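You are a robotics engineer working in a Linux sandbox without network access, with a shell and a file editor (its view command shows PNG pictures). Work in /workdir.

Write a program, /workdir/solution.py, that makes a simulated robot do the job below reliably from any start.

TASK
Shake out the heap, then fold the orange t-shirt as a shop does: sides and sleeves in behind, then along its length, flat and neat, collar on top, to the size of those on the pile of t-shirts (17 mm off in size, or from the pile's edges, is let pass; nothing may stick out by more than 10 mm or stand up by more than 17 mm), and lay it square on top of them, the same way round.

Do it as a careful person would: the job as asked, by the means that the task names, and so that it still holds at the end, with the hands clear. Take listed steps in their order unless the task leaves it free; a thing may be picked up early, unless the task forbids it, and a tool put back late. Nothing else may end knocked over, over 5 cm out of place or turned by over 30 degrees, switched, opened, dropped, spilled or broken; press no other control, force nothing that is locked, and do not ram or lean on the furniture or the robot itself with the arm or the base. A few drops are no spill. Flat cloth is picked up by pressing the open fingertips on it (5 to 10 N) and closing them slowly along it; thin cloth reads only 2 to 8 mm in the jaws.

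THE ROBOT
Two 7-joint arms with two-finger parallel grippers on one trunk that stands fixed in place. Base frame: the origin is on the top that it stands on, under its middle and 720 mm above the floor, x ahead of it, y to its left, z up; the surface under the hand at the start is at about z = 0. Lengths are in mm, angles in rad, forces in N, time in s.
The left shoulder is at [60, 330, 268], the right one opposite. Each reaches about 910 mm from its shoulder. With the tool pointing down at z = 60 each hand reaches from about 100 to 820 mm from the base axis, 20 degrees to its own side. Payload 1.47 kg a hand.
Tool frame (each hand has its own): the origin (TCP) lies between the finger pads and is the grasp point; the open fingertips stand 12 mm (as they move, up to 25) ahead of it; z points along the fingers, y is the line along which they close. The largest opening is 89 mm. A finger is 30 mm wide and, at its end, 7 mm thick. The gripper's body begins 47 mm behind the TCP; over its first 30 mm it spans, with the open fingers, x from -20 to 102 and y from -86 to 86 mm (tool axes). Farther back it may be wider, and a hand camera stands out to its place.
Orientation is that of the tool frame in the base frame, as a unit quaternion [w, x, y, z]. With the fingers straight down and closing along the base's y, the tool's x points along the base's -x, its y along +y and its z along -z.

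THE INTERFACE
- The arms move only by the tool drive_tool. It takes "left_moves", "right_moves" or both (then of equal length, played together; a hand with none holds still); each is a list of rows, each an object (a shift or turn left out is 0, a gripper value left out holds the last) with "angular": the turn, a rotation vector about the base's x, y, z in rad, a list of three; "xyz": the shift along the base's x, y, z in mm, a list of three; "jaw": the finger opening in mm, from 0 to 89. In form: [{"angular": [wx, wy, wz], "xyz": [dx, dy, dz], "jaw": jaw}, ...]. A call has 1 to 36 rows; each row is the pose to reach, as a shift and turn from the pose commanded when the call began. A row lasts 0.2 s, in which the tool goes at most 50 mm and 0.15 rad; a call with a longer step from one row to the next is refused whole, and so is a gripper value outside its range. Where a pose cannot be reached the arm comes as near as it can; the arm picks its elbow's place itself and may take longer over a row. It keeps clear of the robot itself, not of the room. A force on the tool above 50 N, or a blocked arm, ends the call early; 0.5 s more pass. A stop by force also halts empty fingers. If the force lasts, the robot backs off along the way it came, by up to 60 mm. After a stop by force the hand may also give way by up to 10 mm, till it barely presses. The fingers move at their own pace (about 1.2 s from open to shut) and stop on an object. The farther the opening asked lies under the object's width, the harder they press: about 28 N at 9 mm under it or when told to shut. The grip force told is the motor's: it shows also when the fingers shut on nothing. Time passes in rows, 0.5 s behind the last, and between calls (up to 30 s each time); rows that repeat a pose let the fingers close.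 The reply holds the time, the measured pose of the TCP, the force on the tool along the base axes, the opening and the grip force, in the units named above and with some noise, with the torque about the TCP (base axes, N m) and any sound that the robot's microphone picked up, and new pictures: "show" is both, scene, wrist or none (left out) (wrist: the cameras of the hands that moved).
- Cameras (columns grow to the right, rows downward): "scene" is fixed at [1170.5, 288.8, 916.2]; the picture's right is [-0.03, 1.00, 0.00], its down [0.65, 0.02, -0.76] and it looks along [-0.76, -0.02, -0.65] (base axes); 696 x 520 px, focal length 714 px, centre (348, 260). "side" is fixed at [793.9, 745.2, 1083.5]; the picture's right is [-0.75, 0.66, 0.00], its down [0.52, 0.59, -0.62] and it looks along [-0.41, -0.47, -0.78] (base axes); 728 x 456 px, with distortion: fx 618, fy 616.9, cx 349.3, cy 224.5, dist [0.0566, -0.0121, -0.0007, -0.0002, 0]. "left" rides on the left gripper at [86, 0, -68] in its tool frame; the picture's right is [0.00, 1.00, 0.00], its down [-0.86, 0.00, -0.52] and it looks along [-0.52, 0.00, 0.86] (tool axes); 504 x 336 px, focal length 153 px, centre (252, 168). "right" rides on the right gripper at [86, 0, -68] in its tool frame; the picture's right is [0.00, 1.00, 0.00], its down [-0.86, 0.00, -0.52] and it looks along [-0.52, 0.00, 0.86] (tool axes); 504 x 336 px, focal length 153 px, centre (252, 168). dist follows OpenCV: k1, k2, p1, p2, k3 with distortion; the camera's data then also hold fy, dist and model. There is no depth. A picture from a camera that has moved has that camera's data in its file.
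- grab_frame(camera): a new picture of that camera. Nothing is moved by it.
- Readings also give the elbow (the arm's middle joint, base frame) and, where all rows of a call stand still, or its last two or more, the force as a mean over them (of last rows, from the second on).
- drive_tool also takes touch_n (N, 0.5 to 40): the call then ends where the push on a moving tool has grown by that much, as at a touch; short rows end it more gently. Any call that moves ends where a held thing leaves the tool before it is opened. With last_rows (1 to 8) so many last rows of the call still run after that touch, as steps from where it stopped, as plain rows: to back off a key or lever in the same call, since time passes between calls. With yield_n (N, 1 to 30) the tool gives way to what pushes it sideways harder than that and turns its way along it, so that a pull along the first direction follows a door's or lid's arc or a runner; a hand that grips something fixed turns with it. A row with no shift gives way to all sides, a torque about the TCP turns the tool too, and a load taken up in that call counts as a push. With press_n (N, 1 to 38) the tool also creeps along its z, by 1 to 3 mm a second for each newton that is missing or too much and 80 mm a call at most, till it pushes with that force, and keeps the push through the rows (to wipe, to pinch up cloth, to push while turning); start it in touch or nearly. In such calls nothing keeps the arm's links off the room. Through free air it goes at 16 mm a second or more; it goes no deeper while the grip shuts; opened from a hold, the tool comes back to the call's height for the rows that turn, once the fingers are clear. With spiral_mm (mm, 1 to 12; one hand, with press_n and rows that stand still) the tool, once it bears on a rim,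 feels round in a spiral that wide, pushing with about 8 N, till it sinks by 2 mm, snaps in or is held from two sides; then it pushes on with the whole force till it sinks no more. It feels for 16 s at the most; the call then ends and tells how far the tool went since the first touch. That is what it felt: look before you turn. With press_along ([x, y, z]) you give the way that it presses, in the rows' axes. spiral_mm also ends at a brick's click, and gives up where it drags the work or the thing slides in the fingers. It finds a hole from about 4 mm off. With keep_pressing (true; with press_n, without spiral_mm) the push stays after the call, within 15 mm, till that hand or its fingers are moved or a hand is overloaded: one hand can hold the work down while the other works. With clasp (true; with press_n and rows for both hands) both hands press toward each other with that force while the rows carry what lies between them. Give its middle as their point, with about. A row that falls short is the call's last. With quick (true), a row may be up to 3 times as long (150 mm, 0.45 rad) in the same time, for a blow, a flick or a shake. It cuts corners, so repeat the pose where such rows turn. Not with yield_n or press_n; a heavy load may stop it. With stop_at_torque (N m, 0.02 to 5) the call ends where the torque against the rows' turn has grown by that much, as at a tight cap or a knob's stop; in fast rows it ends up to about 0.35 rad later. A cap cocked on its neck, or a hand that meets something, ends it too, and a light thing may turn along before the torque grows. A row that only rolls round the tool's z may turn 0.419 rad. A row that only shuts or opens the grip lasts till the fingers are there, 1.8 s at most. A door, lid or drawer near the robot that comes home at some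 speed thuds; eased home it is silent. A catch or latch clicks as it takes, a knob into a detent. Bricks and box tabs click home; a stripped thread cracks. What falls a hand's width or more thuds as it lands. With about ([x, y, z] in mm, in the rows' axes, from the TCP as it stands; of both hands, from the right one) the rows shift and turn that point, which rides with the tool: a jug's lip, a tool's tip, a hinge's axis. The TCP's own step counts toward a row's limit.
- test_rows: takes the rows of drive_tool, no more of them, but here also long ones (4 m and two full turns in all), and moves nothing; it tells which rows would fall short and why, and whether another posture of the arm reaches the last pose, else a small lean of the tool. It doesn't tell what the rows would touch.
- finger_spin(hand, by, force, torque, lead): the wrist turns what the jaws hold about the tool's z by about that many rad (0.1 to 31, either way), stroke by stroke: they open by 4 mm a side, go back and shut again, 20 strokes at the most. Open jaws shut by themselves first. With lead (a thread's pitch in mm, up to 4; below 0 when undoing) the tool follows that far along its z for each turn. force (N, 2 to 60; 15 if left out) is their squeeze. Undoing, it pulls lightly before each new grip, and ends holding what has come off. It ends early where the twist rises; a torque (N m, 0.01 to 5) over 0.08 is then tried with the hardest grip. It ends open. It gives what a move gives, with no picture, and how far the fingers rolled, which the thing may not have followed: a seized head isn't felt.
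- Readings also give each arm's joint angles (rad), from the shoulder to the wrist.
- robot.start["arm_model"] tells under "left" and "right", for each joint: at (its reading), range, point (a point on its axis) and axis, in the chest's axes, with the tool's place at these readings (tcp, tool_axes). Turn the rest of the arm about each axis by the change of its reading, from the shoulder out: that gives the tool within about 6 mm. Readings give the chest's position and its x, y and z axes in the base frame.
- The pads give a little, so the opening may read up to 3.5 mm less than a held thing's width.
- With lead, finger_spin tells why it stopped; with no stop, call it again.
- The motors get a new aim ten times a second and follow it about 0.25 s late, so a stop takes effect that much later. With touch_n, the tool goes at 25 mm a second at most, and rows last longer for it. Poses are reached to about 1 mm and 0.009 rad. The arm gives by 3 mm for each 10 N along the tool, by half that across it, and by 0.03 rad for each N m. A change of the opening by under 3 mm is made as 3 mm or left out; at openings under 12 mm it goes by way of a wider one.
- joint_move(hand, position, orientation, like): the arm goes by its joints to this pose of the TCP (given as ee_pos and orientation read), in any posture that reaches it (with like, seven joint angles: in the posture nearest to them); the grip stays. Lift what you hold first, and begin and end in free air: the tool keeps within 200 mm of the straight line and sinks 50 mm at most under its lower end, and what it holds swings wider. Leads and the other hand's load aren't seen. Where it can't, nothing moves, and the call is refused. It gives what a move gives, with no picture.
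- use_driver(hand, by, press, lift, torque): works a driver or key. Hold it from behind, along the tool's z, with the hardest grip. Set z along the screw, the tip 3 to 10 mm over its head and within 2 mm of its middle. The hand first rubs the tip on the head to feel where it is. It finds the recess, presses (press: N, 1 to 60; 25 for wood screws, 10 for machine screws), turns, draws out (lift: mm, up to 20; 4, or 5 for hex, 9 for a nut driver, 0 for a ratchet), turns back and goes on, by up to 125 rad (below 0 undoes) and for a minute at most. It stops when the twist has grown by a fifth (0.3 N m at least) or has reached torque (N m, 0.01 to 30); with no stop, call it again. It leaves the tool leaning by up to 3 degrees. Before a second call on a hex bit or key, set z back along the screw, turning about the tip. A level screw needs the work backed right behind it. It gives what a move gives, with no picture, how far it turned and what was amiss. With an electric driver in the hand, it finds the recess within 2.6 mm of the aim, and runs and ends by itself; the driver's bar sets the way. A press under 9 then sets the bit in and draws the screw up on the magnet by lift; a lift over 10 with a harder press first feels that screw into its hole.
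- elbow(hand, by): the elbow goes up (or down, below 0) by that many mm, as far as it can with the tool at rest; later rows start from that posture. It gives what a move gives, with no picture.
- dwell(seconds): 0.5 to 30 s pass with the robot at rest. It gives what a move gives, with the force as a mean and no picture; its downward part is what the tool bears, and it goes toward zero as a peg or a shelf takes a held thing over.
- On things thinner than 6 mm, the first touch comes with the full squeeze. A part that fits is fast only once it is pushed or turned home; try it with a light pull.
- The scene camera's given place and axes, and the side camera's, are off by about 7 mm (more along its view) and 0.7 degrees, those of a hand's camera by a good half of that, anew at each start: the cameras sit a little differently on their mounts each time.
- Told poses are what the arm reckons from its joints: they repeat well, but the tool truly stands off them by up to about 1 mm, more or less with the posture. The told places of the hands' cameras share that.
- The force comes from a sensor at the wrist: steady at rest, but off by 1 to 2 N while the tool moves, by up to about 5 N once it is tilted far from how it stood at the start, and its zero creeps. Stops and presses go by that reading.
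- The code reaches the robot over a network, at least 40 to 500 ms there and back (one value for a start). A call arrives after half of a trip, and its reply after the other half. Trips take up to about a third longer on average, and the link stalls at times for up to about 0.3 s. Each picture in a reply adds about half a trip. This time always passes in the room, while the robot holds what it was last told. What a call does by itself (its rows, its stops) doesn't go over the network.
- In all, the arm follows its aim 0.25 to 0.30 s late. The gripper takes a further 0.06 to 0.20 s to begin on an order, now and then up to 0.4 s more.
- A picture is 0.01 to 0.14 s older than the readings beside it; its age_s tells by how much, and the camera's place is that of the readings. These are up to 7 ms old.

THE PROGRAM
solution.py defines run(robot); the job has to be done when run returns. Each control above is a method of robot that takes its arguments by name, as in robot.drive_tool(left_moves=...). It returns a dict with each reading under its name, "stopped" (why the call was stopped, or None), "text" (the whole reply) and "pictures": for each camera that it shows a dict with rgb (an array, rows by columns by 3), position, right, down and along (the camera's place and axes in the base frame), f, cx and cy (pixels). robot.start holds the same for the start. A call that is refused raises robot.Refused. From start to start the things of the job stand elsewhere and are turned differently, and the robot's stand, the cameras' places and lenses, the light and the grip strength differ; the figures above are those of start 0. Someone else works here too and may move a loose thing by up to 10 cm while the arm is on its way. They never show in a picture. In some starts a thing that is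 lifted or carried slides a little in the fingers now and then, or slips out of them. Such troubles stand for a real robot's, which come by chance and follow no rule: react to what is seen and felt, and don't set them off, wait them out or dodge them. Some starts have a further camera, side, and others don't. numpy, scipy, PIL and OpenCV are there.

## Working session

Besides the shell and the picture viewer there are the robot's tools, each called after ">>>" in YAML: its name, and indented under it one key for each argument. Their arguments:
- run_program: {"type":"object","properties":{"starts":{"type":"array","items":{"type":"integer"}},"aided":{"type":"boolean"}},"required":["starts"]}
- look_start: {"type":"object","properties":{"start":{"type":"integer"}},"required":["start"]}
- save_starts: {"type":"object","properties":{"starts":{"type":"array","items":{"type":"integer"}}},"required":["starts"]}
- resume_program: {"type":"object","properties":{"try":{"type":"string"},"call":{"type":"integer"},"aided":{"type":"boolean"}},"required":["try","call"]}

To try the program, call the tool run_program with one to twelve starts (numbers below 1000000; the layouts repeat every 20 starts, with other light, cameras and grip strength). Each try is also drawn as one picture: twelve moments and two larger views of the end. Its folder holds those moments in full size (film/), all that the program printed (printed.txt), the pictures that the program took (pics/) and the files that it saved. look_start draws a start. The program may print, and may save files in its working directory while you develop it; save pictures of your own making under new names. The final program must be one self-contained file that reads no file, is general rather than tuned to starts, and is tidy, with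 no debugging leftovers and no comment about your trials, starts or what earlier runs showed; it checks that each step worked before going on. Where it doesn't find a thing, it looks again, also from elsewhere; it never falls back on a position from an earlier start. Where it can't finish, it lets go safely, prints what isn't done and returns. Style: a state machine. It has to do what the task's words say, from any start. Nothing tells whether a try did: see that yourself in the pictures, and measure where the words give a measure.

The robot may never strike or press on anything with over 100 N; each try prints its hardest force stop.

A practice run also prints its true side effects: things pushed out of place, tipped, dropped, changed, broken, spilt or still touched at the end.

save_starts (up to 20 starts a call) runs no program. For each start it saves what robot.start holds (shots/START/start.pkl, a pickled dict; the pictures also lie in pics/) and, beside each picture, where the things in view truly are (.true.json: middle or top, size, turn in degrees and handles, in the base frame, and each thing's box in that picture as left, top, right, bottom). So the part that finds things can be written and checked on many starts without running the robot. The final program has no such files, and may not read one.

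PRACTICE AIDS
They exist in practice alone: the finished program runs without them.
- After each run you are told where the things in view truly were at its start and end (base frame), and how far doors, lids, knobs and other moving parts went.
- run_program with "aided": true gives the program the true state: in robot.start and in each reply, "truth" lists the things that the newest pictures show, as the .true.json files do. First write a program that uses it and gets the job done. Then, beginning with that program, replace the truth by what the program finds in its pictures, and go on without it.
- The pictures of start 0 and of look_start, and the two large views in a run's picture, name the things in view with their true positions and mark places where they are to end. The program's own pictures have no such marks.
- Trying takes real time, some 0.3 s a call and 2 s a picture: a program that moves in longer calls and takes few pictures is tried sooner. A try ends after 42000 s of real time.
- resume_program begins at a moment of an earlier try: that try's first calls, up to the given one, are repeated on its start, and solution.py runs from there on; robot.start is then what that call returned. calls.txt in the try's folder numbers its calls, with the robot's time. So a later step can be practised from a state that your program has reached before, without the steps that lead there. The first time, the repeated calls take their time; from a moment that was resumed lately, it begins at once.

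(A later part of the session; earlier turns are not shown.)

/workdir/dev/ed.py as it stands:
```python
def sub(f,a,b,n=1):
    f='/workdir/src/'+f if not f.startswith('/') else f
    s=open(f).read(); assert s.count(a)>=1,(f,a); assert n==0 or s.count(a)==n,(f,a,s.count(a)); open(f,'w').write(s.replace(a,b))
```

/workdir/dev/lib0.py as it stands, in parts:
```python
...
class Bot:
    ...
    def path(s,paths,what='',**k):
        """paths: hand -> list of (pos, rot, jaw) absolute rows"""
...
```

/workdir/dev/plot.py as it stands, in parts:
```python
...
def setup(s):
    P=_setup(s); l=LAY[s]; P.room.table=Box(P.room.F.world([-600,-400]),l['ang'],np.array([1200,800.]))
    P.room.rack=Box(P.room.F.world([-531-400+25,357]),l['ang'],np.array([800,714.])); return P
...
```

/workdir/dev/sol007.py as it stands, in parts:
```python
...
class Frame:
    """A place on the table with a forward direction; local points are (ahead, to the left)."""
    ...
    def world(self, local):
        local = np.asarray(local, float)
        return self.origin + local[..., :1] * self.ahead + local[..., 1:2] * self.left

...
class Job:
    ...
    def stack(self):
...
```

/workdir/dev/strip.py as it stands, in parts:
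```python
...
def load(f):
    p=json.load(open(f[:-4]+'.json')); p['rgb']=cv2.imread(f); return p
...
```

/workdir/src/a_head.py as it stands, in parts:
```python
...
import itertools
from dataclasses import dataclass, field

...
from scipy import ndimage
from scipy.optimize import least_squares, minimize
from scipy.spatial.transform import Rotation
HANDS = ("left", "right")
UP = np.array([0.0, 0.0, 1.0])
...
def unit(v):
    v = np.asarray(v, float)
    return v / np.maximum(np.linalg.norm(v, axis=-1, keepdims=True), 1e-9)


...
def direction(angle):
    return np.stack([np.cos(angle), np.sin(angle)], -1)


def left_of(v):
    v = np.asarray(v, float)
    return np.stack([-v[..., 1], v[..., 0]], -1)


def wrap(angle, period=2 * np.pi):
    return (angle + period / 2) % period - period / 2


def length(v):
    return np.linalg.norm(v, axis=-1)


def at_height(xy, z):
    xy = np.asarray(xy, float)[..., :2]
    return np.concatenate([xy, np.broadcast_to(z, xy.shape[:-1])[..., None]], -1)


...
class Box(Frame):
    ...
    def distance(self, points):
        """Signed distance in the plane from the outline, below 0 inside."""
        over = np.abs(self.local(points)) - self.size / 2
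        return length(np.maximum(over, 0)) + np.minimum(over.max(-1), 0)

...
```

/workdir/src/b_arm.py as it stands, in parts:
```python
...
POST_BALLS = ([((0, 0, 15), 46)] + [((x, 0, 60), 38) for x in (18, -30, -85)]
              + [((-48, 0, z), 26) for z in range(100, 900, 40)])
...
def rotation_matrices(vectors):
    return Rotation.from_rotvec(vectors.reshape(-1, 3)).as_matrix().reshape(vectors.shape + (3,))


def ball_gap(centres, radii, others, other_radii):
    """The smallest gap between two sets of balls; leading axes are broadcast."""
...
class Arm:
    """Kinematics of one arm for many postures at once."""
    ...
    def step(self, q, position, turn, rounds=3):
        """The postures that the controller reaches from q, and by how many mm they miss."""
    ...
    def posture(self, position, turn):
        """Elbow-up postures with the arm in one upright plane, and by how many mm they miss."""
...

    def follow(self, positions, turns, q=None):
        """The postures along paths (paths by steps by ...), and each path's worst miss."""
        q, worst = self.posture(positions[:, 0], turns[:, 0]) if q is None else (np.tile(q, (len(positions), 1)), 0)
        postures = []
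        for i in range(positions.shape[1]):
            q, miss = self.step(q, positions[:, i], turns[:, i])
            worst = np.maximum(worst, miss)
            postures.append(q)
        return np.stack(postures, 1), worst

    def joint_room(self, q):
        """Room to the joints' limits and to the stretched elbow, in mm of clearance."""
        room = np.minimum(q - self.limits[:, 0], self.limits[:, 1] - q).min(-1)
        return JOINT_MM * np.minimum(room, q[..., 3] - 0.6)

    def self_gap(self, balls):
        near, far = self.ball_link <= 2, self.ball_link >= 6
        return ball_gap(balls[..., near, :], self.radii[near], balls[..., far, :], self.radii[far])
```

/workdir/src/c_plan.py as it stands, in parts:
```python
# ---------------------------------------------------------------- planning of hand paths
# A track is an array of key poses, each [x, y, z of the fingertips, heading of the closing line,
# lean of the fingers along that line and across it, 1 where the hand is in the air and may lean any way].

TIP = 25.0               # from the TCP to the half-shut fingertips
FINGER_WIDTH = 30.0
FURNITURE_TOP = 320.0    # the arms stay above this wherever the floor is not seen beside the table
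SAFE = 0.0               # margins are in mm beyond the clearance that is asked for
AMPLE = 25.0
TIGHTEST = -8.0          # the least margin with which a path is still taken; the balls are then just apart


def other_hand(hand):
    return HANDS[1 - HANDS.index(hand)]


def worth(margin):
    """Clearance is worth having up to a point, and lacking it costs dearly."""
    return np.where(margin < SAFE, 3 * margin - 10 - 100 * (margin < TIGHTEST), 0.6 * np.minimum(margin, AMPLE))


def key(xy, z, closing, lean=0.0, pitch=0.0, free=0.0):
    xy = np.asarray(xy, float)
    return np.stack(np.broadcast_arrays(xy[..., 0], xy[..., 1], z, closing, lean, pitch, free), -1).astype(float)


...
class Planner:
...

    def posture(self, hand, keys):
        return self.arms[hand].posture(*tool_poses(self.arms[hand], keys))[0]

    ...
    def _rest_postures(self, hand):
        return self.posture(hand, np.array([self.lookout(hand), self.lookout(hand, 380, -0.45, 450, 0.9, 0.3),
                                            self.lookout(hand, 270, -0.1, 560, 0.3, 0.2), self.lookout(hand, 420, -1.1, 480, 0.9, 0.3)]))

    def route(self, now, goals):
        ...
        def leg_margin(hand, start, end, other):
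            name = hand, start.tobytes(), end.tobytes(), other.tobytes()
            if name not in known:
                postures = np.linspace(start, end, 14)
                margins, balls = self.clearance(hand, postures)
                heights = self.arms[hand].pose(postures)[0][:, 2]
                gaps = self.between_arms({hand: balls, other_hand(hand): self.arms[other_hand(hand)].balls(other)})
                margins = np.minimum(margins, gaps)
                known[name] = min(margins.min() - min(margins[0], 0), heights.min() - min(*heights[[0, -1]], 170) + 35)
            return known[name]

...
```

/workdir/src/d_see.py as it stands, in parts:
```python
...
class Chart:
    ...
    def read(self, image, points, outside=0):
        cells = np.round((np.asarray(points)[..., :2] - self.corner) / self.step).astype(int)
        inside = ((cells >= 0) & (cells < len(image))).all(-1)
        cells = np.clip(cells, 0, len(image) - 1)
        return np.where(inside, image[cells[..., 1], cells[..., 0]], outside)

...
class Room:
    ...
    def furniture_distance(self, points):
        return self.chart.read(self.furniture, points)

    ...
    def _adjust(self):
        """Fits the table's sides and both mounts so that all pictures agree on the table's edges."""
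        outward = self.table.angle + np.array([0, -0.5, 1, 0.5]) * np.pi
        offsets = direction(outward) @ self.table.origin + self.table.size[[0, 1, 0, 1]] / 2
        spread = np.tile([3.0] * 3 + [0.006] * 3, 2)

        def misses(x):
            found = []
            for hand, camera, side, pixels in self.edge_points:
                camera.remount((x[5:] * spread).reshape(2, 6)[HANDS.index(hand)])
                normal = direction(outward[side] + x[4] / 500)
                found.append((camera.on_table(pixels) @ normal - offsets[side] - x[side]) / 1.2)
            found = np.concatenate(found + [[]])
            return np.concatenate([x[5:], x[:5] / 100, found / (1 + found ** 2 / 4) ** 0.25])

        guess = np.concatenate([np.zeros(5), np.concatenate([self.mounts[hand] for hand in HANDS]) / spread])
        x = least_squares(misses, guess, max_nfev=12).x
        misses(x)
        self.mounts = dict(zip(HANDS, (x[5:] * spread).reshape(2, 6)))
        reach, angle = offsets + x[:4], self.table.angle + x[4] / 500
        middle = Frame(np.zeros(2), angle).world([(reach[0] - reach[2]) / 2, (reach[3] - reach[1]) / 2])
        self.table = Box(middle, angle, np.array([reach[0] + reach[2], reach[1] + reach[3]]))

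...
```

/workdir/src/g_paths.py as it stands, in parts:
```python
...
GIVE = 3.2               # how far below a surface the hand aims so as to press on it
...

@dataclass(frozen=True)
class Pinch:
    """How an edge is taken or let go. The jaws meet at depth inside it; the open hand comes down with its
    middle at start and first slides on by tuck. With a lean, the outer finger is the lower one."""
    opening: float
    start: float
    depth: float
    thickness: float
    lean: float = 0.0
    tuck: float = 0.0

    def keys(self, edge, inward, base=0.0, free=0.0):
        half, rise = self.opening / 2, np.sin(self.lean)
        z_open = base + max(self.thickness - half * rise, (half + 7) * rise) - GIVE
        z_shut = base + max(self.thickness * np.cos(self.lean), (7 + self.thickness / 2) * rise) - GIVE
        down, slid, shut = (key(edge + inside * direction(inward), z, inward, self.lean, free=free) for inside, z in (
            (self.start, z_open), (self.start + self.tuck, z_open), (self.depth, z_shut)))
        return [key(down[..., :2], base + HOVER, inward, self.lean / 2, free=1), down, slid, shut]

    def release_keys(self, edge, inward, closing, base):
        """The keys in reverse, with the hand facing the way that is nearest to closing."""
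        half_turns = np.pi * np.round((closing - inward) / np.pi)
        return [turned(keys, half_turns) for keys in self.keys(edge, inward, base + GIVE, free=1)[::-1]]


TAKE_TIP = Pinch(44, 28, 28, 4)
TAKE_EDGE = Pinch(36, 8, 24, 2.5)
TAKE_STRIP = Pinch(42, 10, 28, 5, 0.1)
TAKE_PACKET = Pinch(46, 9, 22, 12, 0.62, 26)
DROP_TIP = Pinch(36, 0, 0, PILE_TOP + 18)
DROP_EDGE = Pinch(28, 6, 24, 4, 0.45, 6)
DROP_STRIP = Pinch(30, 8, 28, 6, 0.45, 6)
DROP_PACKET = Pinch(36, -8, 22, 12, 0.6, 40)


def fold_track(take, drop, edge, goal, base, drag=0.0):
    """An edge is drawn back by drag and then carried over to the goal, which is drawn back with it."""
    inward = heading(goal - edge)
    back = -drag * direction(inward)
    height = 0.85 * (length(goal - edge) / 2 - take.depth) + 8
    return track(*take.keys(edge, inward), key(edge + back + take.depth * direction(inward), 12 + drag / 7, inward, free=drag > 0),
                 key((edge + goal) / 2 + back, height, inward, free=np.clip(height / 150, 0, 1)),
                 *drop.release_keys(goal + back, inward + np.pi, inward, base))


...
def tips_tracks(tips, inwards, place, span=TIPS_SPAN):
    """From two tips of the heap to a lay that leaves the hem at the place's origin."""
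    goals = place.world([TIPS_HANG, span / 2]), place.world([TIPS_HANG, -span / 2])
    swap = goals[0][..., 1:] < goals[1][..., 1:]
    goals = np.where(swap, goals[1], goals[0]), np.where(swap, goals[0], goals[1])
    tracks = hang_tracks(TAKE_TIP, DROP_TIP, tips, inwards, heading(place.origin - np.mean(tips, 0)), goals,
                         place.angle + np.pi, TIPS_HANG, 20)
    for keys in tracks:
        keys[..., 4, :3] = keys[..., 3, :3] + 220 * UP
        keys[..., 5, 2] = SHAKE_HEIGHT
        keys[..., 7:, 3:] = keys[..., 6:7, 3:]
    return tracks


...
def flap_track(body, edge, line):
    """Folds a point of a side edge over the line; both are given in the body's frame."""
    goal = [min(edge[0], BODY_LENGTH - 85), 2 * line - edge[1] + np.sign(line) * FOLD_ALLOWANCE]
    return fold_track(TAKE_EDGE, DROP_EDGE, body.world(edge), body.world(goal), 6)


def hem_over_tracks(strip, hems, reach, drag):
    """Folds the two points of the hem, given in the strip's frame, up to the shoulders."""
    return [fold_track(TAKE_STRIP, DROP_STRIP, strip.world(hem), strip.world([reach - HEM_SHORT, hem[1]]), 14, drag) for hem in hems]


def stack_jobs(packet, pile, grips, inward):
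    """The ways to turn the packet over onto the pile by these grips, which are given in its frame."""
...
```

View /workdir/view/a.png

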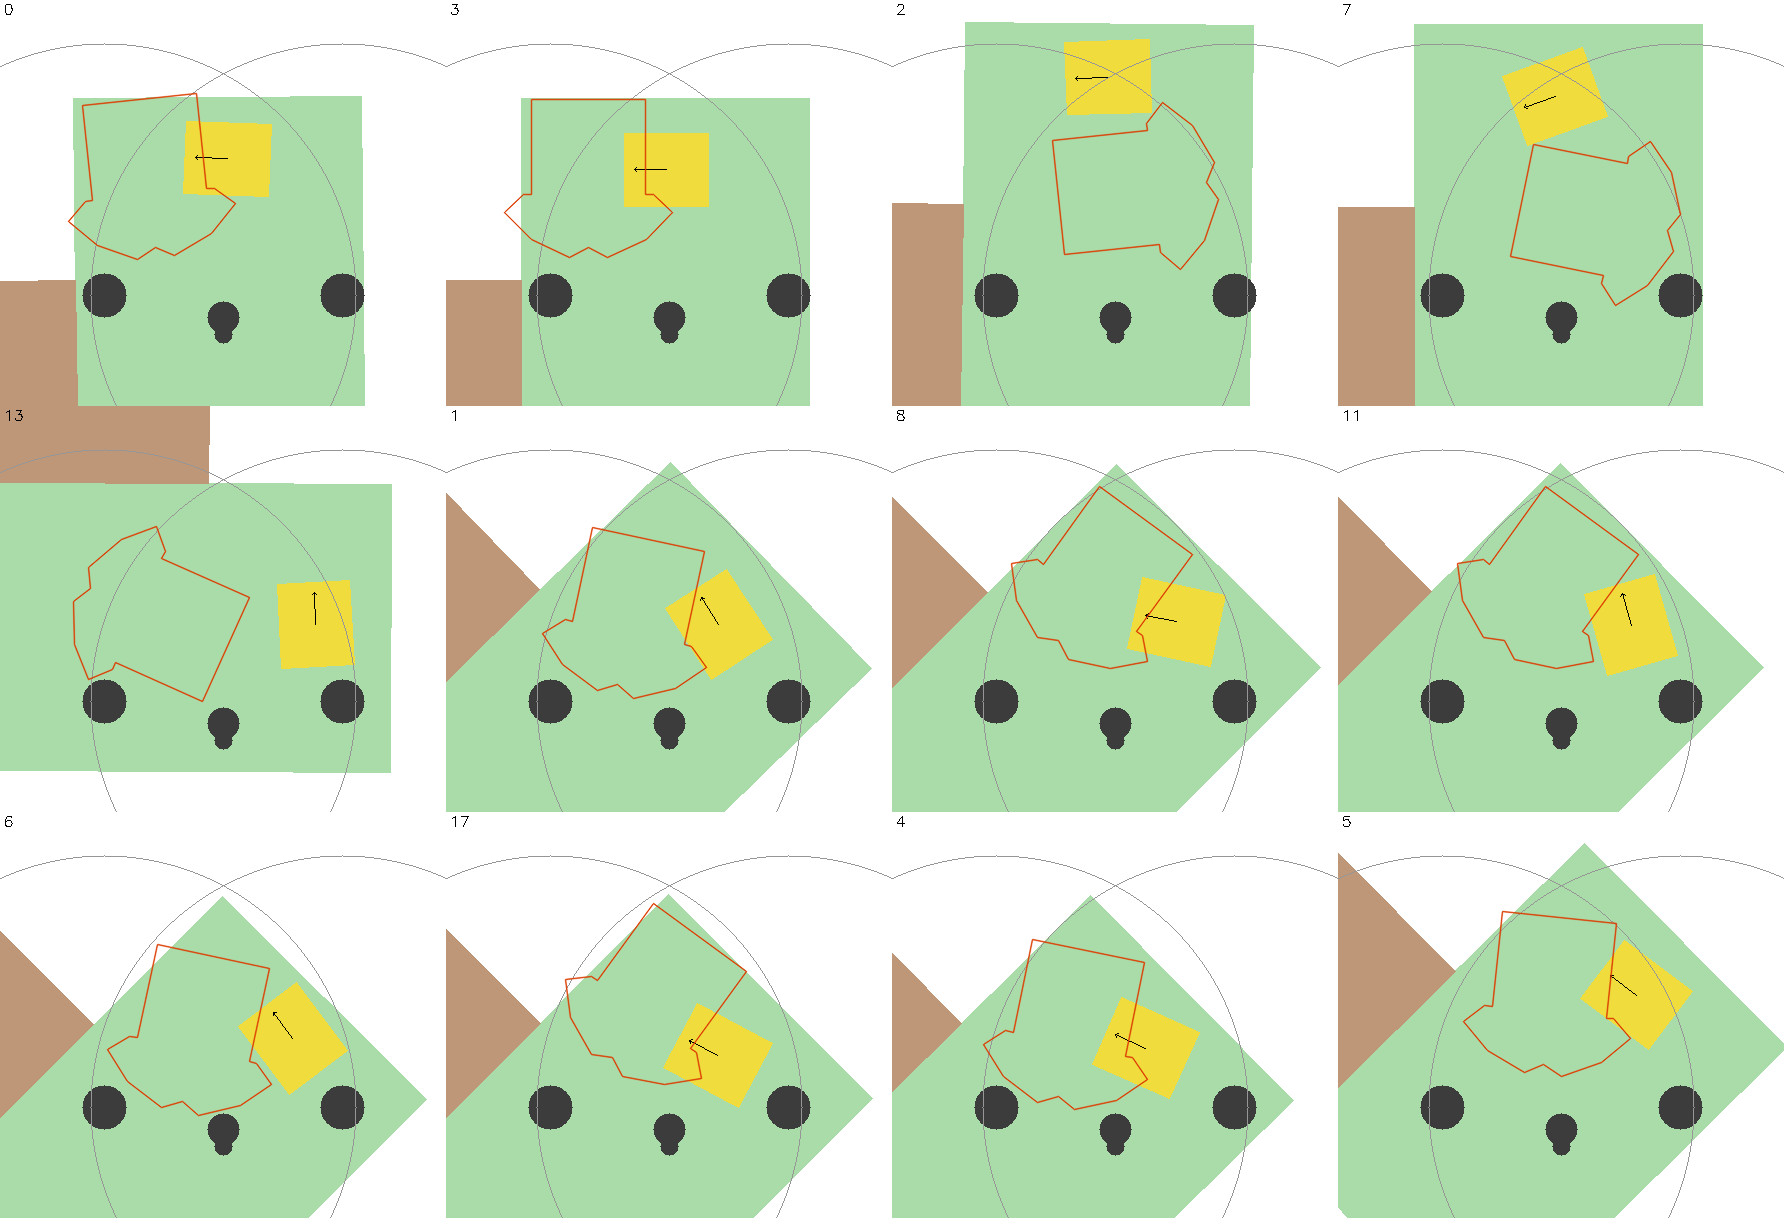

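```bash
cd /workdir; cp -r src /tmp/src007; cp -r src dev/src007; python3 - <<'E'
s=open('src/c_plan.py').read()
head=s[:s.index('def key(')]
head=head.replace('''# A track is an array of key poses, each [x, y, z of the fingertips, heading of the closing line,
# lean of the fingers along that line and across it, 1 where the hand is in the air and may lean any way].''',
'''# A track is an array of keys, each [x, y of the fingertips, height of their lowest corner, heading of the closing
# line, lean of the fingers along that line and across it, 1 where the hand may lean any way, opening of the jaws].''')
body='''def key(xy, z, closing, lean=0.0, pitch=0.0, free=0.0, opening=0.0):
    xy = np.asarray(xy, float)
    return np.stack(np.broadcast_arrays(xy[..., 0], xy[..., 1], z, closing, lean, pitch, free, opening), -1).astype(float)


def track(*keys):
    return np.stack(np.broadcast_arrays(*keys), -2)


def raised(keys, by):
    return keys + by * np.eye(8)[2]


def opened(keys, opening):
    return keys + (opening - keys[..., 7:]) * np.eye(8)[7]


def turned(keys, by):
    """The same fingertip path and lean with the hand turned about the upright."""
    by = np.asarray(by)[..., None]
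    keys = keys + by * np.eye(8)[3]
    keys[..., 4:6] = keys[..., 4:6] * np.cos(by) - left_of(keys[..., 4:6]) * np.sin(by)
    return keys


def subdivide(keys, counts):
    parts = [keys[..., i, None, :] + (keys[..., i + 1, None, :] - keys[..., i, None, :])
             * (np.arange(1, n + 1) / n)[:, None] for i, n in enumerate(counts) if n]
    return np.concatenate([keys[..., :1, :]] + parts, -2)


def steps_between(keys, mm=80.0, rad=0.35):
    """Into how many steps each leg is cut for checking; legs that hardly move are left out."""
    change = np.diff(keys, axis=-2)
    need = np.maximum(length(change[..., :3]) / mm, length(change[..., 3:6]) / rad)
    return np.ceil(need.max(tuple(range(need.ndim - 1))) - 0.15).astype(int)


def corner_drop(turns, opening):
    """How far the lowest corner of the fingertips lies under their middle."""
    return np.abs(turns[..., 2, 0]) * FINGER_WIDTH / 2 + np.abs(turns[..., 2, 1]) * (opening / 2 + FINGER_THICKNESS)


def tool_poses(arm, keys):
    """TCP positions and orientations for keys, leaning as far as the arm's reach asks for."""
    offset = keys[..., :2] - arm.shoulder[:2]
    radial, closing = unit(offset), direction(keys[..., 3])
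    across = left_of(closing)
    wished = keys[..., 4:5] * closing + keys[..., 5:6] * across
    leans = np.linspace(-0.9, 1.2, 43)
    out = length(offset)[..., None] - 272 * np.sin(leans) - 76 * np.cos(leans)
    up = keys[..., 2:3] + 272 * np.cos(leans) - 76 * np.sin(leans) - arm.shoulder[2]
    span = np.hypot(out, up)
    extra = leans - (wished * radial).sum(-1, keepdims=True)
    strain = np.maximum(np.maximum(span - 615, 195 - span), np.maximum(130 - out, 0)) + 25 * np.abs(extra)
    weight = np.exp(strain.min(-1, keepdims=True) - strain)
    need = (weight * extra).sum(-1) / weight.sum(-1)
    share = (radial * across).sum(-1)
    pitch = np.clip(need * share / np.maximum(share ** 2, 0.3), -MOST_PITCH - keys[..., 5], MOST_PITCH - keys[..., 5])
    free = keys[..., 6:7]
    lean = wished + (1 - free) * pitch[..., None] * across + free * need[..., None] * radial
    upright = np.stack([at_height(across, 0), at_height(closing, 0), np.broadcast_to(-UP, keys[..., :3].shape)], -1)
    turns = rotation_matrices(at_height(-left_of(lean), 0)) @ upright
    return keys[..., :3] - TIP * turns[..., 2] + corner_drop(turns, keys[..., 7])[..., None] * UP, turns


def leaning_apart(tracks):
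    """Hands that work close together point at each other a little, which keeps the wrists apart."""
    tracks = [t.copy() for t in tracks]
    for own, other in itertools.permutations(tracks, 2):
        toward = other[..., :2] - own[..., :2]
        lean = np.clip((200 - length(toward)) / 300, 0, 0.25)
        own[..., 5] += lean * (unit(toward) * left_of(direction(own[..., 3]))).sum(-1)
    return tracks


@dataclass
class Plan:
    """The track of each hand that works, and the postures in which both arms begin."""
    keys: dict
    starts: dict
    margin: float
    cost: float

    @property
    def score(self):
        return worth(self.margin) - self.cost

    @property
    def promise(self):
        """The score to be hoped for once the hands have been leant out of the way."""
        return min(self.margin, AMPLE) / 2 + 2 * min(self.margin + 50, 0) - self.cost


class Planner:
    """Rates paths by their clearance from the room, the pile and the robot itself."""

    def __init__(self, start):
        self.arms = {hand: Arm(start, hand) for hand in HANDS}
        self.post = np.array([c for c, _ in POST_BALLS], float), np.array([r for _, r in POST_BALLS], float)
        self.room = None
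        self.pile = None
        self.rests = {hand: self._rest_postures(hand) for hand in HANDS}

    def clearance(self, hand, q):
        """The margins of each posture, one for each kind of obstacle, and the arm's balls."""
        arm = self.arms[hand]
        balls = arm.balls(q)
        moving = arm.ball_link >= 2
        centres, radii, finger = balls[..., moving, :], arm.radii[moving], arm.is_finger[moving]
        bottom = centres[..., 2] - radii
        gaps = [arm.joint_room(q) - 6, arm.self_gap(balls) - 15, ball_gap(centres, radii, *self.post) - 12,
                np.where(finger, np.inf, 2 * bottom - 4).min(-1)]
        if self.room is not None:
            beside = self.room.furniture_distance(centres) - radii - 10
            gaps.append(np.maximum(beside, bottom - FURNITURE_TOP)[..., arm.ball_link[moving] > 2].min(-1))
        if self.pile is not None:
            gap = np.maximum(self.pile.distance(centres) - radii, bottom - self.pile.top)
            gaps.append(np.where(finger, 4 * gap + 40, 2 * gap - 4).min(-1))
        return np.stack(gaps, -1), balls

    def between_arms(self, balls):
        return ball_gap(balls["left"], self.arms["left"].radii, balls["right"], self.arms["right"].radii) - 10

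    def rate(self, hand, keys, counts):
        """Margins (by path, step and kind), first postures and balls for a batch of one hand's tracks."""
        postures, miss = self.arms[hand].follow(*tool_poses(self.arms[hand], subdivide(keys, counts)))
        margins, balls = self.clearance(hand, postures)
        return np.concatenate([margins, AMPLE + 5 - 10 * miss[..., None]], -1), postures[:, 0], balls

    def options(self, tracks, turns=(0.0, np.pi), orders=None):
        """All plans for each of a batch of jobs; tracks holds one or two arrays (jobs by keys by 8).

        The hands may swap tracks, and each may be turned by any of turns.
        """
        tracks, jobs = leaning_apart(tracks), len(tracks[0])
        counts = steps_between(np.array(tracks))
        variants = [np.concatenate([turned(t, turn) for turn in turns]) for t in tracks]
        found = [[] for _ in range(jobs)]
        for hands in orders or itertools.permutations(HANDS, len(tracks)):
            rated = {hand: (keys, *self.rate(hand, keys, counts)) for hand, keys in zip(hands, variants)}
            for choice in itertools.product(range(len(turns)), repeat=len(hands)):
                keys, margins, starts, balls = ({hand: rated[hand][part][c * jobs:(c + 1) * jobs] for hand, c in zip(hands, choice)}
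                                                for part in range(4))
                cost = sum(0.5 * np.abs(starts[hand][:, 6]) + 12 * abs(wrap(turns[c], np.pi)) for hand, c in zip(hands, choice))
                if len(hands) == 2:
                    gap = self.between_arms(balls).min(-1)
                else:
                    idle = other_hand(hands[0])
                    gaps = self.between_arms({**balls, idle: self.arms[idle].balls(self.rests[idle])[:, None, None]}).min(-1)
                    rest = np.argmax(np.minimum(gaps, 2 * AMPLE), 0)
                    gap, starts[idle] = gaps[rest, np.arange(jobs)], self.rests[idle][rest]
                margin = np.min([gap] + [m.min((1, 2)) for m in margins.values()], 0)
                for job in range(jobs):
                    found[job].append(Plan({hand: k[job] for hand, k in keys.items()},
                                           {hand: q[job] for hand, q in starts.items()}, margin[job], cost[job]))
        return found

    def promises(self, tracks, **freedom):
        """For each of a batch of jobs, what its best plan promises."""
        return np.array([max(plan.promise for plan in plans) for first in range(0, len(tracks[0]), 18)
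                         for plans in self.options([t[first:first + 18] for t in tracks], **freedom)])

    def ease(self, plan):
        """Turns and leans the hands, key by key, as little as gives their tracks room."""
        hands, keys = list(plan.keys), np.array(list(plan.keys.values()))
        last = keys.shape[1] - 7
        phase = np.clip(np.arange(keys.shape[1]) - 3, 0, last)
        spread = np.array([TAKING_PLAY] + [CARRYING_PLAY] * (last - 1) + [DROPPING_PLAY])
        counts = steps_between(keys)
        counts[3:-3] = np.maximum(counts[3:-3], 2)
        resting = {hand: self.arms[hand].balls(q) for hand, q in plan.starts.items()}

        def try_out(xs):
            change = (np.tanh(xs).reshape(len(xs), len(hands), -1, 3) * spread)[:, :, phase]
            eased = turned(keys, change[..., 0])
            eased[..., 4:6] += change[..., 1:]
            rated = [self.rate(hand, eased[:, i], counts) for i, hand in enumerate(hands)]
            gaps = self.between_arms({**resting, **{hand: r[2] for hand, r in zip(hands, rated)}})
            margins = np.concatenate([gaps] + [r[0].reshape(len(xs), -1) for r in rated], 1)
            lack = np.maximum(COMFORT - margins, 0)
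            return np.concatenate([lack * (1 + np.minimum(lack, 30) / 10), 6 * xs], 1), eased, margins, [r[1] for r in rated]

        def slopes(x):
            misses = try_out(x + 0.05 * np.eye(len(x) + 1, len(x)))[0]
            return (misses[:-1] - misses[-1]).T / 0.05

        x = least_squares(lambda x: try_out(x[None])[0][0], np.zeros(len(hands) * spread.size), slopes, max_nfev=12, ftol=0.02).x
        _, eased, margins, starts = try_out(x[None])
        return Plan(dict(zip(hands, eased[0])), {**plan.starts, **{hand: q[0] for hand, q in zip(hands, starts)}},
                    margins.min(), plan.cost + np.tanh(x) @ np.tanh(x))

    def best_plan(self, jobs, costs=0.0, tries=4, **freedom):
        """The best plan for any of several jobs, each a list of tracks; and that job's number."""
        plans = []
        options = self.options([np.array(role) for role in zip(*jobs)], **freedom)
        for number, cost in enumerate(np.broadcast_to(costs, len(jobs))):
            plans += [(replace(plan, cost=plan.cost + cost), number) for plan in options[number]]
        best = max(plans, key=lambda entry: entry[0].score)
        for plan, number in sorted(plans, key=lambda entry: -entry[0].promise)[:tries]:
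            if plan.margin < COMFORT and best[0].score < worth(COMFORT) - plan.cost - 6:
                best = max(best, (self.ease(plan), number), key=lambda entry: entry[0].score)
        return best

'''
tail=s[s.index('    def posture(self, hand, keys):'):]
tail=tail.replace("margins = np.minimum(margins, gaps)","margins = np.minimum(margins.min(-1), gaps)")
head=head.replace("FINGER_WIDTH = 30.0\n","FINGER_WIDTH, FINGER_THICKNESS = 30.0, 7.0\nMOST_PITCH = 0.55\n").replace("AMPLE = 25.0\n","COMFORT, AMPLE = 14.0, 25.0\n")
head=head.replace("\n\n\ndef other_hand","\n# how far a hand may be turned, leant and pitched away from its track, to gain room\nTAKING_PLAY, CARRYING_PLAY, DROPPING_PLAY = (0.5, 0.0, 0.5), (0.7, 0.8, 0.6), (0.5, 0.35, 0.5)\n\n\ndef other_hand")
open('src/c_plan.py','w').write(head+body+tail)
import sys; sys.path.insert(0,'dev')
from ed import sub
sub('a_head.py','dataclass, field','dataclass, replace')
sub('a_head.py','least_squares, minimize','least_squares')
sub('b_arm.py','''    def follow(self, positions, turns, q=None):
        """The postures along paths (paths by steps by ...), and each path's worst miss."""
        q, worst = self.posture(positions[:, 0], turns[:, 0]) if q is None else (np.tile(q, (len(positions), 1)), 0)
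        postures = []
        for i in range(positions.shape[1]):
            q, miss = self.step(q, positions[:, i], turns[:, i])
            worst = np.maximum(worst, miss)
            postures.append(q)
        return np.stack(postures, 1), worst
''','''    def follow(self, positions, turns):
        """The postures along paths (paths by steps by ...), and by how many mm they miss."""
        reached = [self.posture(positions[:, 0], turns[:, 0])]
        for i in range(1, positions.shape[1]):
            reached.append(self.step(reached[-1][0], positions[:, i], turns[:, i]))
        return (np.stack(part, 1) for part in zip(*reached))
''')
sub('d_see.py','''        return self.chart.read(self.furniture, points)''','''        cells = np.moveaxis((points[..., :2] - self.chart.corner) / self.chart.step, -1, 0)
        return ndimage.map_coordinates(self.furniture, cells[::-1], order=1, mode="nearest")''')
E
python3 - <<'E'
import pickle,numpy as np
d=pickle.load(open('/workdir/shots/1/start.pkl','rb')); print(np.round(d['arm_model']['left']['range'],2).tolist())
E
```

```text
[[-3.05, 3.05], [-2.02, 2.06], [-3.05, 3.05], [-0.05, 3.16], [-3.05, 3.05], [-1.66, 3.11], [-3.05, 3.05]]
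```

```bash
cd /workdir; python3 - <<'E'
import sys; sys.path.insert(0,'dev')
from ed import sub
s=open('src/g_paths.py').read()
a=s.index('@dataclass(frozen=True)'); b=s.index('def fold_track')
s=s[:a]+'''@dataclass(frozen=True)
class Pinch:
    """How an edge is taken or let go. The jaws meet at depth inside it; the open hand comes down with its
    middle at start and first slides on by tuck. With a lean, the outer finger is the lower one."""
    opening: float
    start: float
    depth: float
    height: float
    lean: float = 0.0
    tuck: float = 0.0

    def keys(self, edge, inward, base=0.0, free=0.0):
        down, slid, shut = (key(edge + inside * direction(inward), base + self.height - GIVE, inward, self.lean, 0.0, free, opening)
                            for inside, opening in ((self.start, self.opening), (self.start + self.tuck, self.opening), (self.depth, 0)))
        return [key(down[..., :2], base + HOVER, inward, self.lean / 2, 0.0, 1.0, self.opening), down, slid, shut]

    def release_keys(self, edge, inward, closing, base):
        """The keys in reverse, with the hand facing the way that is nearest to closing."""
        half_turns = np.pi * np.round((closing - inward) / np.pi)
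        return [turned(keys, half_turns) for keys in self.keys(edge, inward, base + GIVE, free=1)[::-1]]


TAKE_TIP = Pinch(44, 28, 28, 4)
TAKE_EDGE = Pinch(36, 8, 24, 2.5)
TAKE_STRIP = Pinch(42, 10, 28, 1, 0.1)
TAKE_PACKET = Pinch(50, 12, 30, 0, 0.25)
DROP_TIP = Pinch(36, 0, 0, PILE_TOP + 18)
DROP_EDGE = Pinch(28, 6, 24, 0, 0.45, 6)
DROP_STRIP = Pinch(30, 8, 28, 0, 0.45, 6)
DROP_PACKET = Pinch(40, 0, 30, 0, 0.45, 20)


'''+s[b:]
s=s.replace("keys[..., 7:, 3:] = keys[..., 6:7, 3:]","keys[..., 7:, 3:7] = keys[..., 6:7, 3:7]")
open('src/g_paths.py','w').write(s)
E
cat > /tmp/u.py <<'E'
exec(open('/workdir/dev/plot.py').read())
def why(P,plan):
    out=[]; B={h:P.arms[h].balls(q) for h,q in plan.starts.items()}; K=np.array(list(plan.keys.values())); c=np.maximum(steps_between(K),1)
    for h,k in plan.keys.items():
        m,_,b=P.rate(h,k[None],c); B[h]=b[0]; m=m[0]; at=np.interp(np.arange(len(m)),np.concatenate([[0],np.cumsum(c)]),np.arange(len(c)+1))
        for j,n in enumerate('joint self post table room pile miss'.split()):
            if m[:,j].min()<4: out.append(f'{h[0]}:{n} {m[:,j].min():.0f}@{at[m[:,j].argmin()]:.1f}')
    v=P.between_arms(B)
    if v.min()<4: out.append(f'arms {v.min():.0f}@{at[v.argmin()]:.1f}')
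    return f"{plan.margin:.0f}/{plan.cost:.0f} {''.join(h[0] for h in plan.keys)} "+' '.join(out)
PL={1:(567,-98,141),8:(563,-84,144),5:(589,7,174),6:(480,29,168),17:(533,-84,144),4:(495,74,168),13:(464,-43,126),2:(332,159,276),0:(604,233,186)}
if __name__=='__main__':
  for s in map(int,sys.argv[1:]):
    P=setup(s); F=Frame(np.array(PL[s][:2],float),np.radians(PL[s][2])); size=np.array([228.,183]); print('==',s,'pile',np.round(P.pile.origin),round(np.degrees(P.pile.angle)))
    def show(name,jobs,**k):
        t=time.time(); p0,_=P.best_plan(jobs,tries=0,**k); p,n=P.best_plan(jobs,**k); print('  ',name,'raw',round(p0.margin),'eased',why(P,p),f'job{n} {time.time()-t:.1f}s')
    for side in SIDES: show(f'side{side}',[[flap_track(F,np.array([a,side*b]),side*91.5) for a,b in((34,159),(315,228))]])
    for D in (0,100,200):
        show(f'half{D}',[hem_over_tracks(F,[[0.,71],[0.,-71]],440,D)])
        packet = Box(F.world([440 - D - size[0] / 2, 0]), F.angle, size)
        show('   open',stack_jobs(packet,P.pile,[[100,66],[100,-66]],np.pi),orders=[HANDS])
        show('   fold',stack_jobs(packet,P.pile,[[-114,66],[-114,-66]],0.),orders=[HANDS])
E
export OMP_NUM_THREADS=1 OPENBLAS_NUM_THREADS=1; (python3 /tmp/u.py 1 8 5 6 13 > /tmp/o1 2>&1 & python3 /tmp/u.py 17 4 2 0 > /tmp/o2 2>&1; wait); cat /tmp/o1 /tmp/o2
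```

```text
== 1 pile [ 275. -136.] 33
   side1 raw -32 eased 5/2 rl  job0 2.7s
   side-1 raw -32 eased 14/1 rl  job0 2.6s
   half0 raw 14 eased 14/1 rl  job0 0.2s
      open raw -50 eased 13/3 lr  job1 1.7s
      fold raw -49 eased 7/3 lr  job1 4.4s
   half100 raw 13 eased 13/1 rl  job0 0.2s
      open raw -50 eased 13/3 lr  job1 1.5s
      fold raw -59 eased 12/4 lr  job1 2.1s
   half200 raw -13 eased 13/1 rl  job0 1.9s
      open raw -49 eased 13/5 lr  job1 2.8s
      fold raw 6 eased 6/2 lr  job1 0.2s
== 8 pile [ 282. -170.] 78
   side1 raw -5 eased 6/1 rl  job0 0.9s
   side-1 raw -25 eased 14/1 rl  job0 2.8s
   half0 raw 15 eased 15/1 rl  job0 0.3s
      open raw -58 eased 9/4 lr  job1 2.6s
      fold raw -58 eased 12/5 lr  job1 2.1s
   half100 raw 14 eased 14/1 rl  job0 0.2s
      open raw -60 eased -30/8 lr r:joint -3@9.0 r:self -9@6.2 r:post -7@9.0 arms -30@0.0 job0 7.3s
      fold raw -54 eased 12/3 lr  job1 2.1s
   half200 raw 13 eased 13/1 rl  job0 0.3s
      open raw -193 eased -33/9 lr l:joint 3@6.0 r:joint 1@9.0 r:self -8@6.2 r:post -7@9.0 arms -33@0.0 job0 8.6s
      fold raw -52 eased 12/3 lr l:miss -58@6.5 job1 2.5s
== 5 pile [ 373. -208.] 53
   side1 raw -11 eased 6/1 rl  job0 0.9s
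   side-1 raw 30 eased 30/1 rl  job0 0.1s
   half0 raw -34 eased 13/2 rl  job0 1.9s
      open raw -50 eased -20/4 lr arms -21@2.0 job1 7.8s
      fold raw -30 eased 7/3 lr  job1 1.5s
   half100 raw -32 eased 4/3 rl r:miss -18@8.5 arms 2@8.5 job0 4.3s
      open raw -246 eased -10/5 lr arms -10@1.0 job1 5.8s
      fold raw -27 eased 14/2 lr  job1 1.6s
   half200 raw -82 eased -70/9 lr l:joint -3@4.0 l:pile 4@6.0 arms -70@1.0 job0 6.8s
      open raw 8 eased 8/2 lr  job1 0.2s
      fold raw -25 eased 13/2 lr  job1 1.9s
== 6 pile [ 252. -192.] 37
   side1 raw 3 eased 6/1 rl  job0 1.6s
   side-1 raw 15 eased 15/1 lr  job0 0.1s
   half0 raw -64 eased -27/6 rl r:post -17@6.0 l:room -0@5.3 arms -31@8.0 job0 4.9s
      open raw -56 eased -50/5 lr l:joint 3@10.0 r:post -50@3.0 arms -38@3.2 job1 7.5s
      fold raw -37 eased 12/3 lr  job1 1.8s
   half100 raw -73 eased -41/7 lr l:post -12@8.0 arms -41@0.0 job0 4.8s
      open raw -56 eased -21/3 lr l:joint -2@3.0 l:self -7@3.0 r:post -0@1.0 r:miss -21@1.0 arms -21@2.0 job1 7.2s
      fold raw -47 eased 12/3 lr  job1 3.2s
   half200 raw 3 eased 14/1 rl  job0 1.2s
      open raw -56 eased -6/4 lr arms -6@1.0 job1 5.3s
      fold raw -58 eased 10/3 lr  job1 3.4s
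== 13 pile [ 274. -256.] 3
   side1 raw -3 eased 9/2 rl  job0 1.2s
   side-1 raw 29 eased 29/1 rl  job0 0.1s
   half0 raw -78 eased 13/2 rl  job0 3.2s
      open raw -77 eased -8/4 lr r:self -8@6.0 arms 3@0.0 job1 6.3s
      fold raw -48 eased 8/5 lr  job1 6.7s
   half100 raw -22 eased 14/1 rl  job0 1.2s
      open raw -18 eased -2/5 lr r:self -2@6.0 job1 7.3s
      fold raw -48 eased 8/5 lr  job1 6.6s
   half200 raw 7 eased 7/1 rl  job0 0.1s
      open raw -17 eased -2/5 lr r:self -2@6.0 job1 6.4s
      fold raw -47 eased 10/5 lr  job1 2.8s
== 17 pile [ 205. -134.] 62
   side1 raw -122 eased -101/3 lr r:post 1@2.0 r:pile -101@3.0 arms -6@9.0 job0 3.0s
   side-1 raw -17 eased 14/1 rl l:pile -11@8.0 job0 3.0s
   half0 raw 9 eased 9/1 rl  job0 0.2s
      open raw -54 eased -18/5 lr l:joint -18@1.0 l:self 2@1.0 l:room -8@2.0 job1 7.3s
      fold raw -63 eased -30/7 lr l:post -52@6.8 arms -4@9.0 job1 6.0s
   half100 raw 15 eased 15/1 rl  job0 0.2s
      open raw -54 eased 10/4 lr  job1 9.0s
      fold raw -67 eased -36/5 lr l:post -35@6.8 r:joint 4@4.0 r:pile 0@3.0 arms -10@10.0 job1 7.6s
   half200 raw 14 eased 14/1 rl  job0 0.2s
      open raw -54 eased 11/5 lr  job1 8.9s
      fold raw -84 eased 11/4 lr  job1 4.0s
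== 4 pile [226. -83.] 66
   side1 raw -121 eased -78/5 lr r:post -11@4.0 r:pile -78@1.0 job0 4.7s
   side-1 raw -30 eased 9/3 rl  job0 1.6s
   half0 raw -36 eased 11/4 rl  job0 1.8s
      open raw -137 eased -59/10 lr l:joint -16@6.0 l:post -24@2.0 l:room -15@9.0 r:joint -9@0.0 r:post -6@6.0 arms -59@0.0 job0 11.1s
      fold raw -56 eased -37/12 lr l:joint -3@9.0 l:post -52@6.8 r:post -13@4.1 r:pile -3@3.0 arms -16@9.0 job1 6.7s
   half100 raw -21 eased 13/2 rl  job0 1.8s
      open raw -56 eased -26/6 lr l:joint -3@3.0 r:pile -4@3.0 r:miss -4@6.8 arms -27@2.0 job1 8.6s
      fold raw -64 eased -30/9 lr l:joint -27@9.0 l:post -43@6.8 job1 6.5s
   half200 raw -13 eased 9/2 rl  job0 0.8s
      open raw -258 eased -6/6 lr r:pile 2@1.0 arms -7@2.0 job1 7.2s
      fold raw -59 eased -37/5 lr l:post -37@10.0 r:miss 2@6.0 arms -27@9.0 job1 6.5s
== 2 pile [667.  21.] 92
   side1 raw 5 eased 5/1 lr  job0 0.2s
   side-1 raw 30 eased 30/1 lr  job0 0.2s
   half0 raw 11 eased 11/1 rl  job0 0.3s
      open raw -45 eased 13/2 lr  job1 1.9s
      fold raw -11 eased 14/1 lr  job1 2.0s
   half100 raw 17 eased 17/1 lr  job0 0.2s
      open raw -36 eased 9/4 lr  job0 1.8s
      fold raw -42 eased 13/2 lr  job0 1.4s
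   half200 raw 1 eased 14/1 lr  job0 1.1s
      open raw -45 eased 13/2 lr  job1 1.7s
      fold raw -12 eased 11/3 lr  job1 2.7s
== 0 pile [440. -10.] 88
   side1 raw 3 eased 14/1 lr  job0 1.1s
   side-1 raw -420 eased -40/4 lr r:joint -423@8.0 r:table -100@8.0 r:room -24@1.0 r:miss -79@2.0 arms -34@2.0 job0 2.7s
   half0 raw -7 eased 11/2 rl  job0 1.3s
      open raw -56 eased -6/3 lr l:joint 2@1.0 l:self -3@3.0 arms -6@2.0 job1 5.3s
      fold raw 0 eased 13/2 lr  job1 2.1s
   half100 raw 9 eased 9/1 rl  job0 0.2s
      open raw -17 eased 6/5 lr  job1 6.1s
      fold raw 0 eased 14/2 lr  job1 1.9s
   half200 raw -13 eased 13/2 rl  job0 1.1s
      open raw -72 eased -1/3 lr l:miss 2@3.3 r:pile -0@3.0 arms 4@9.0 job1 5.6s
      fold raw 0 eased 14/2 lr  job1 1.3s
```

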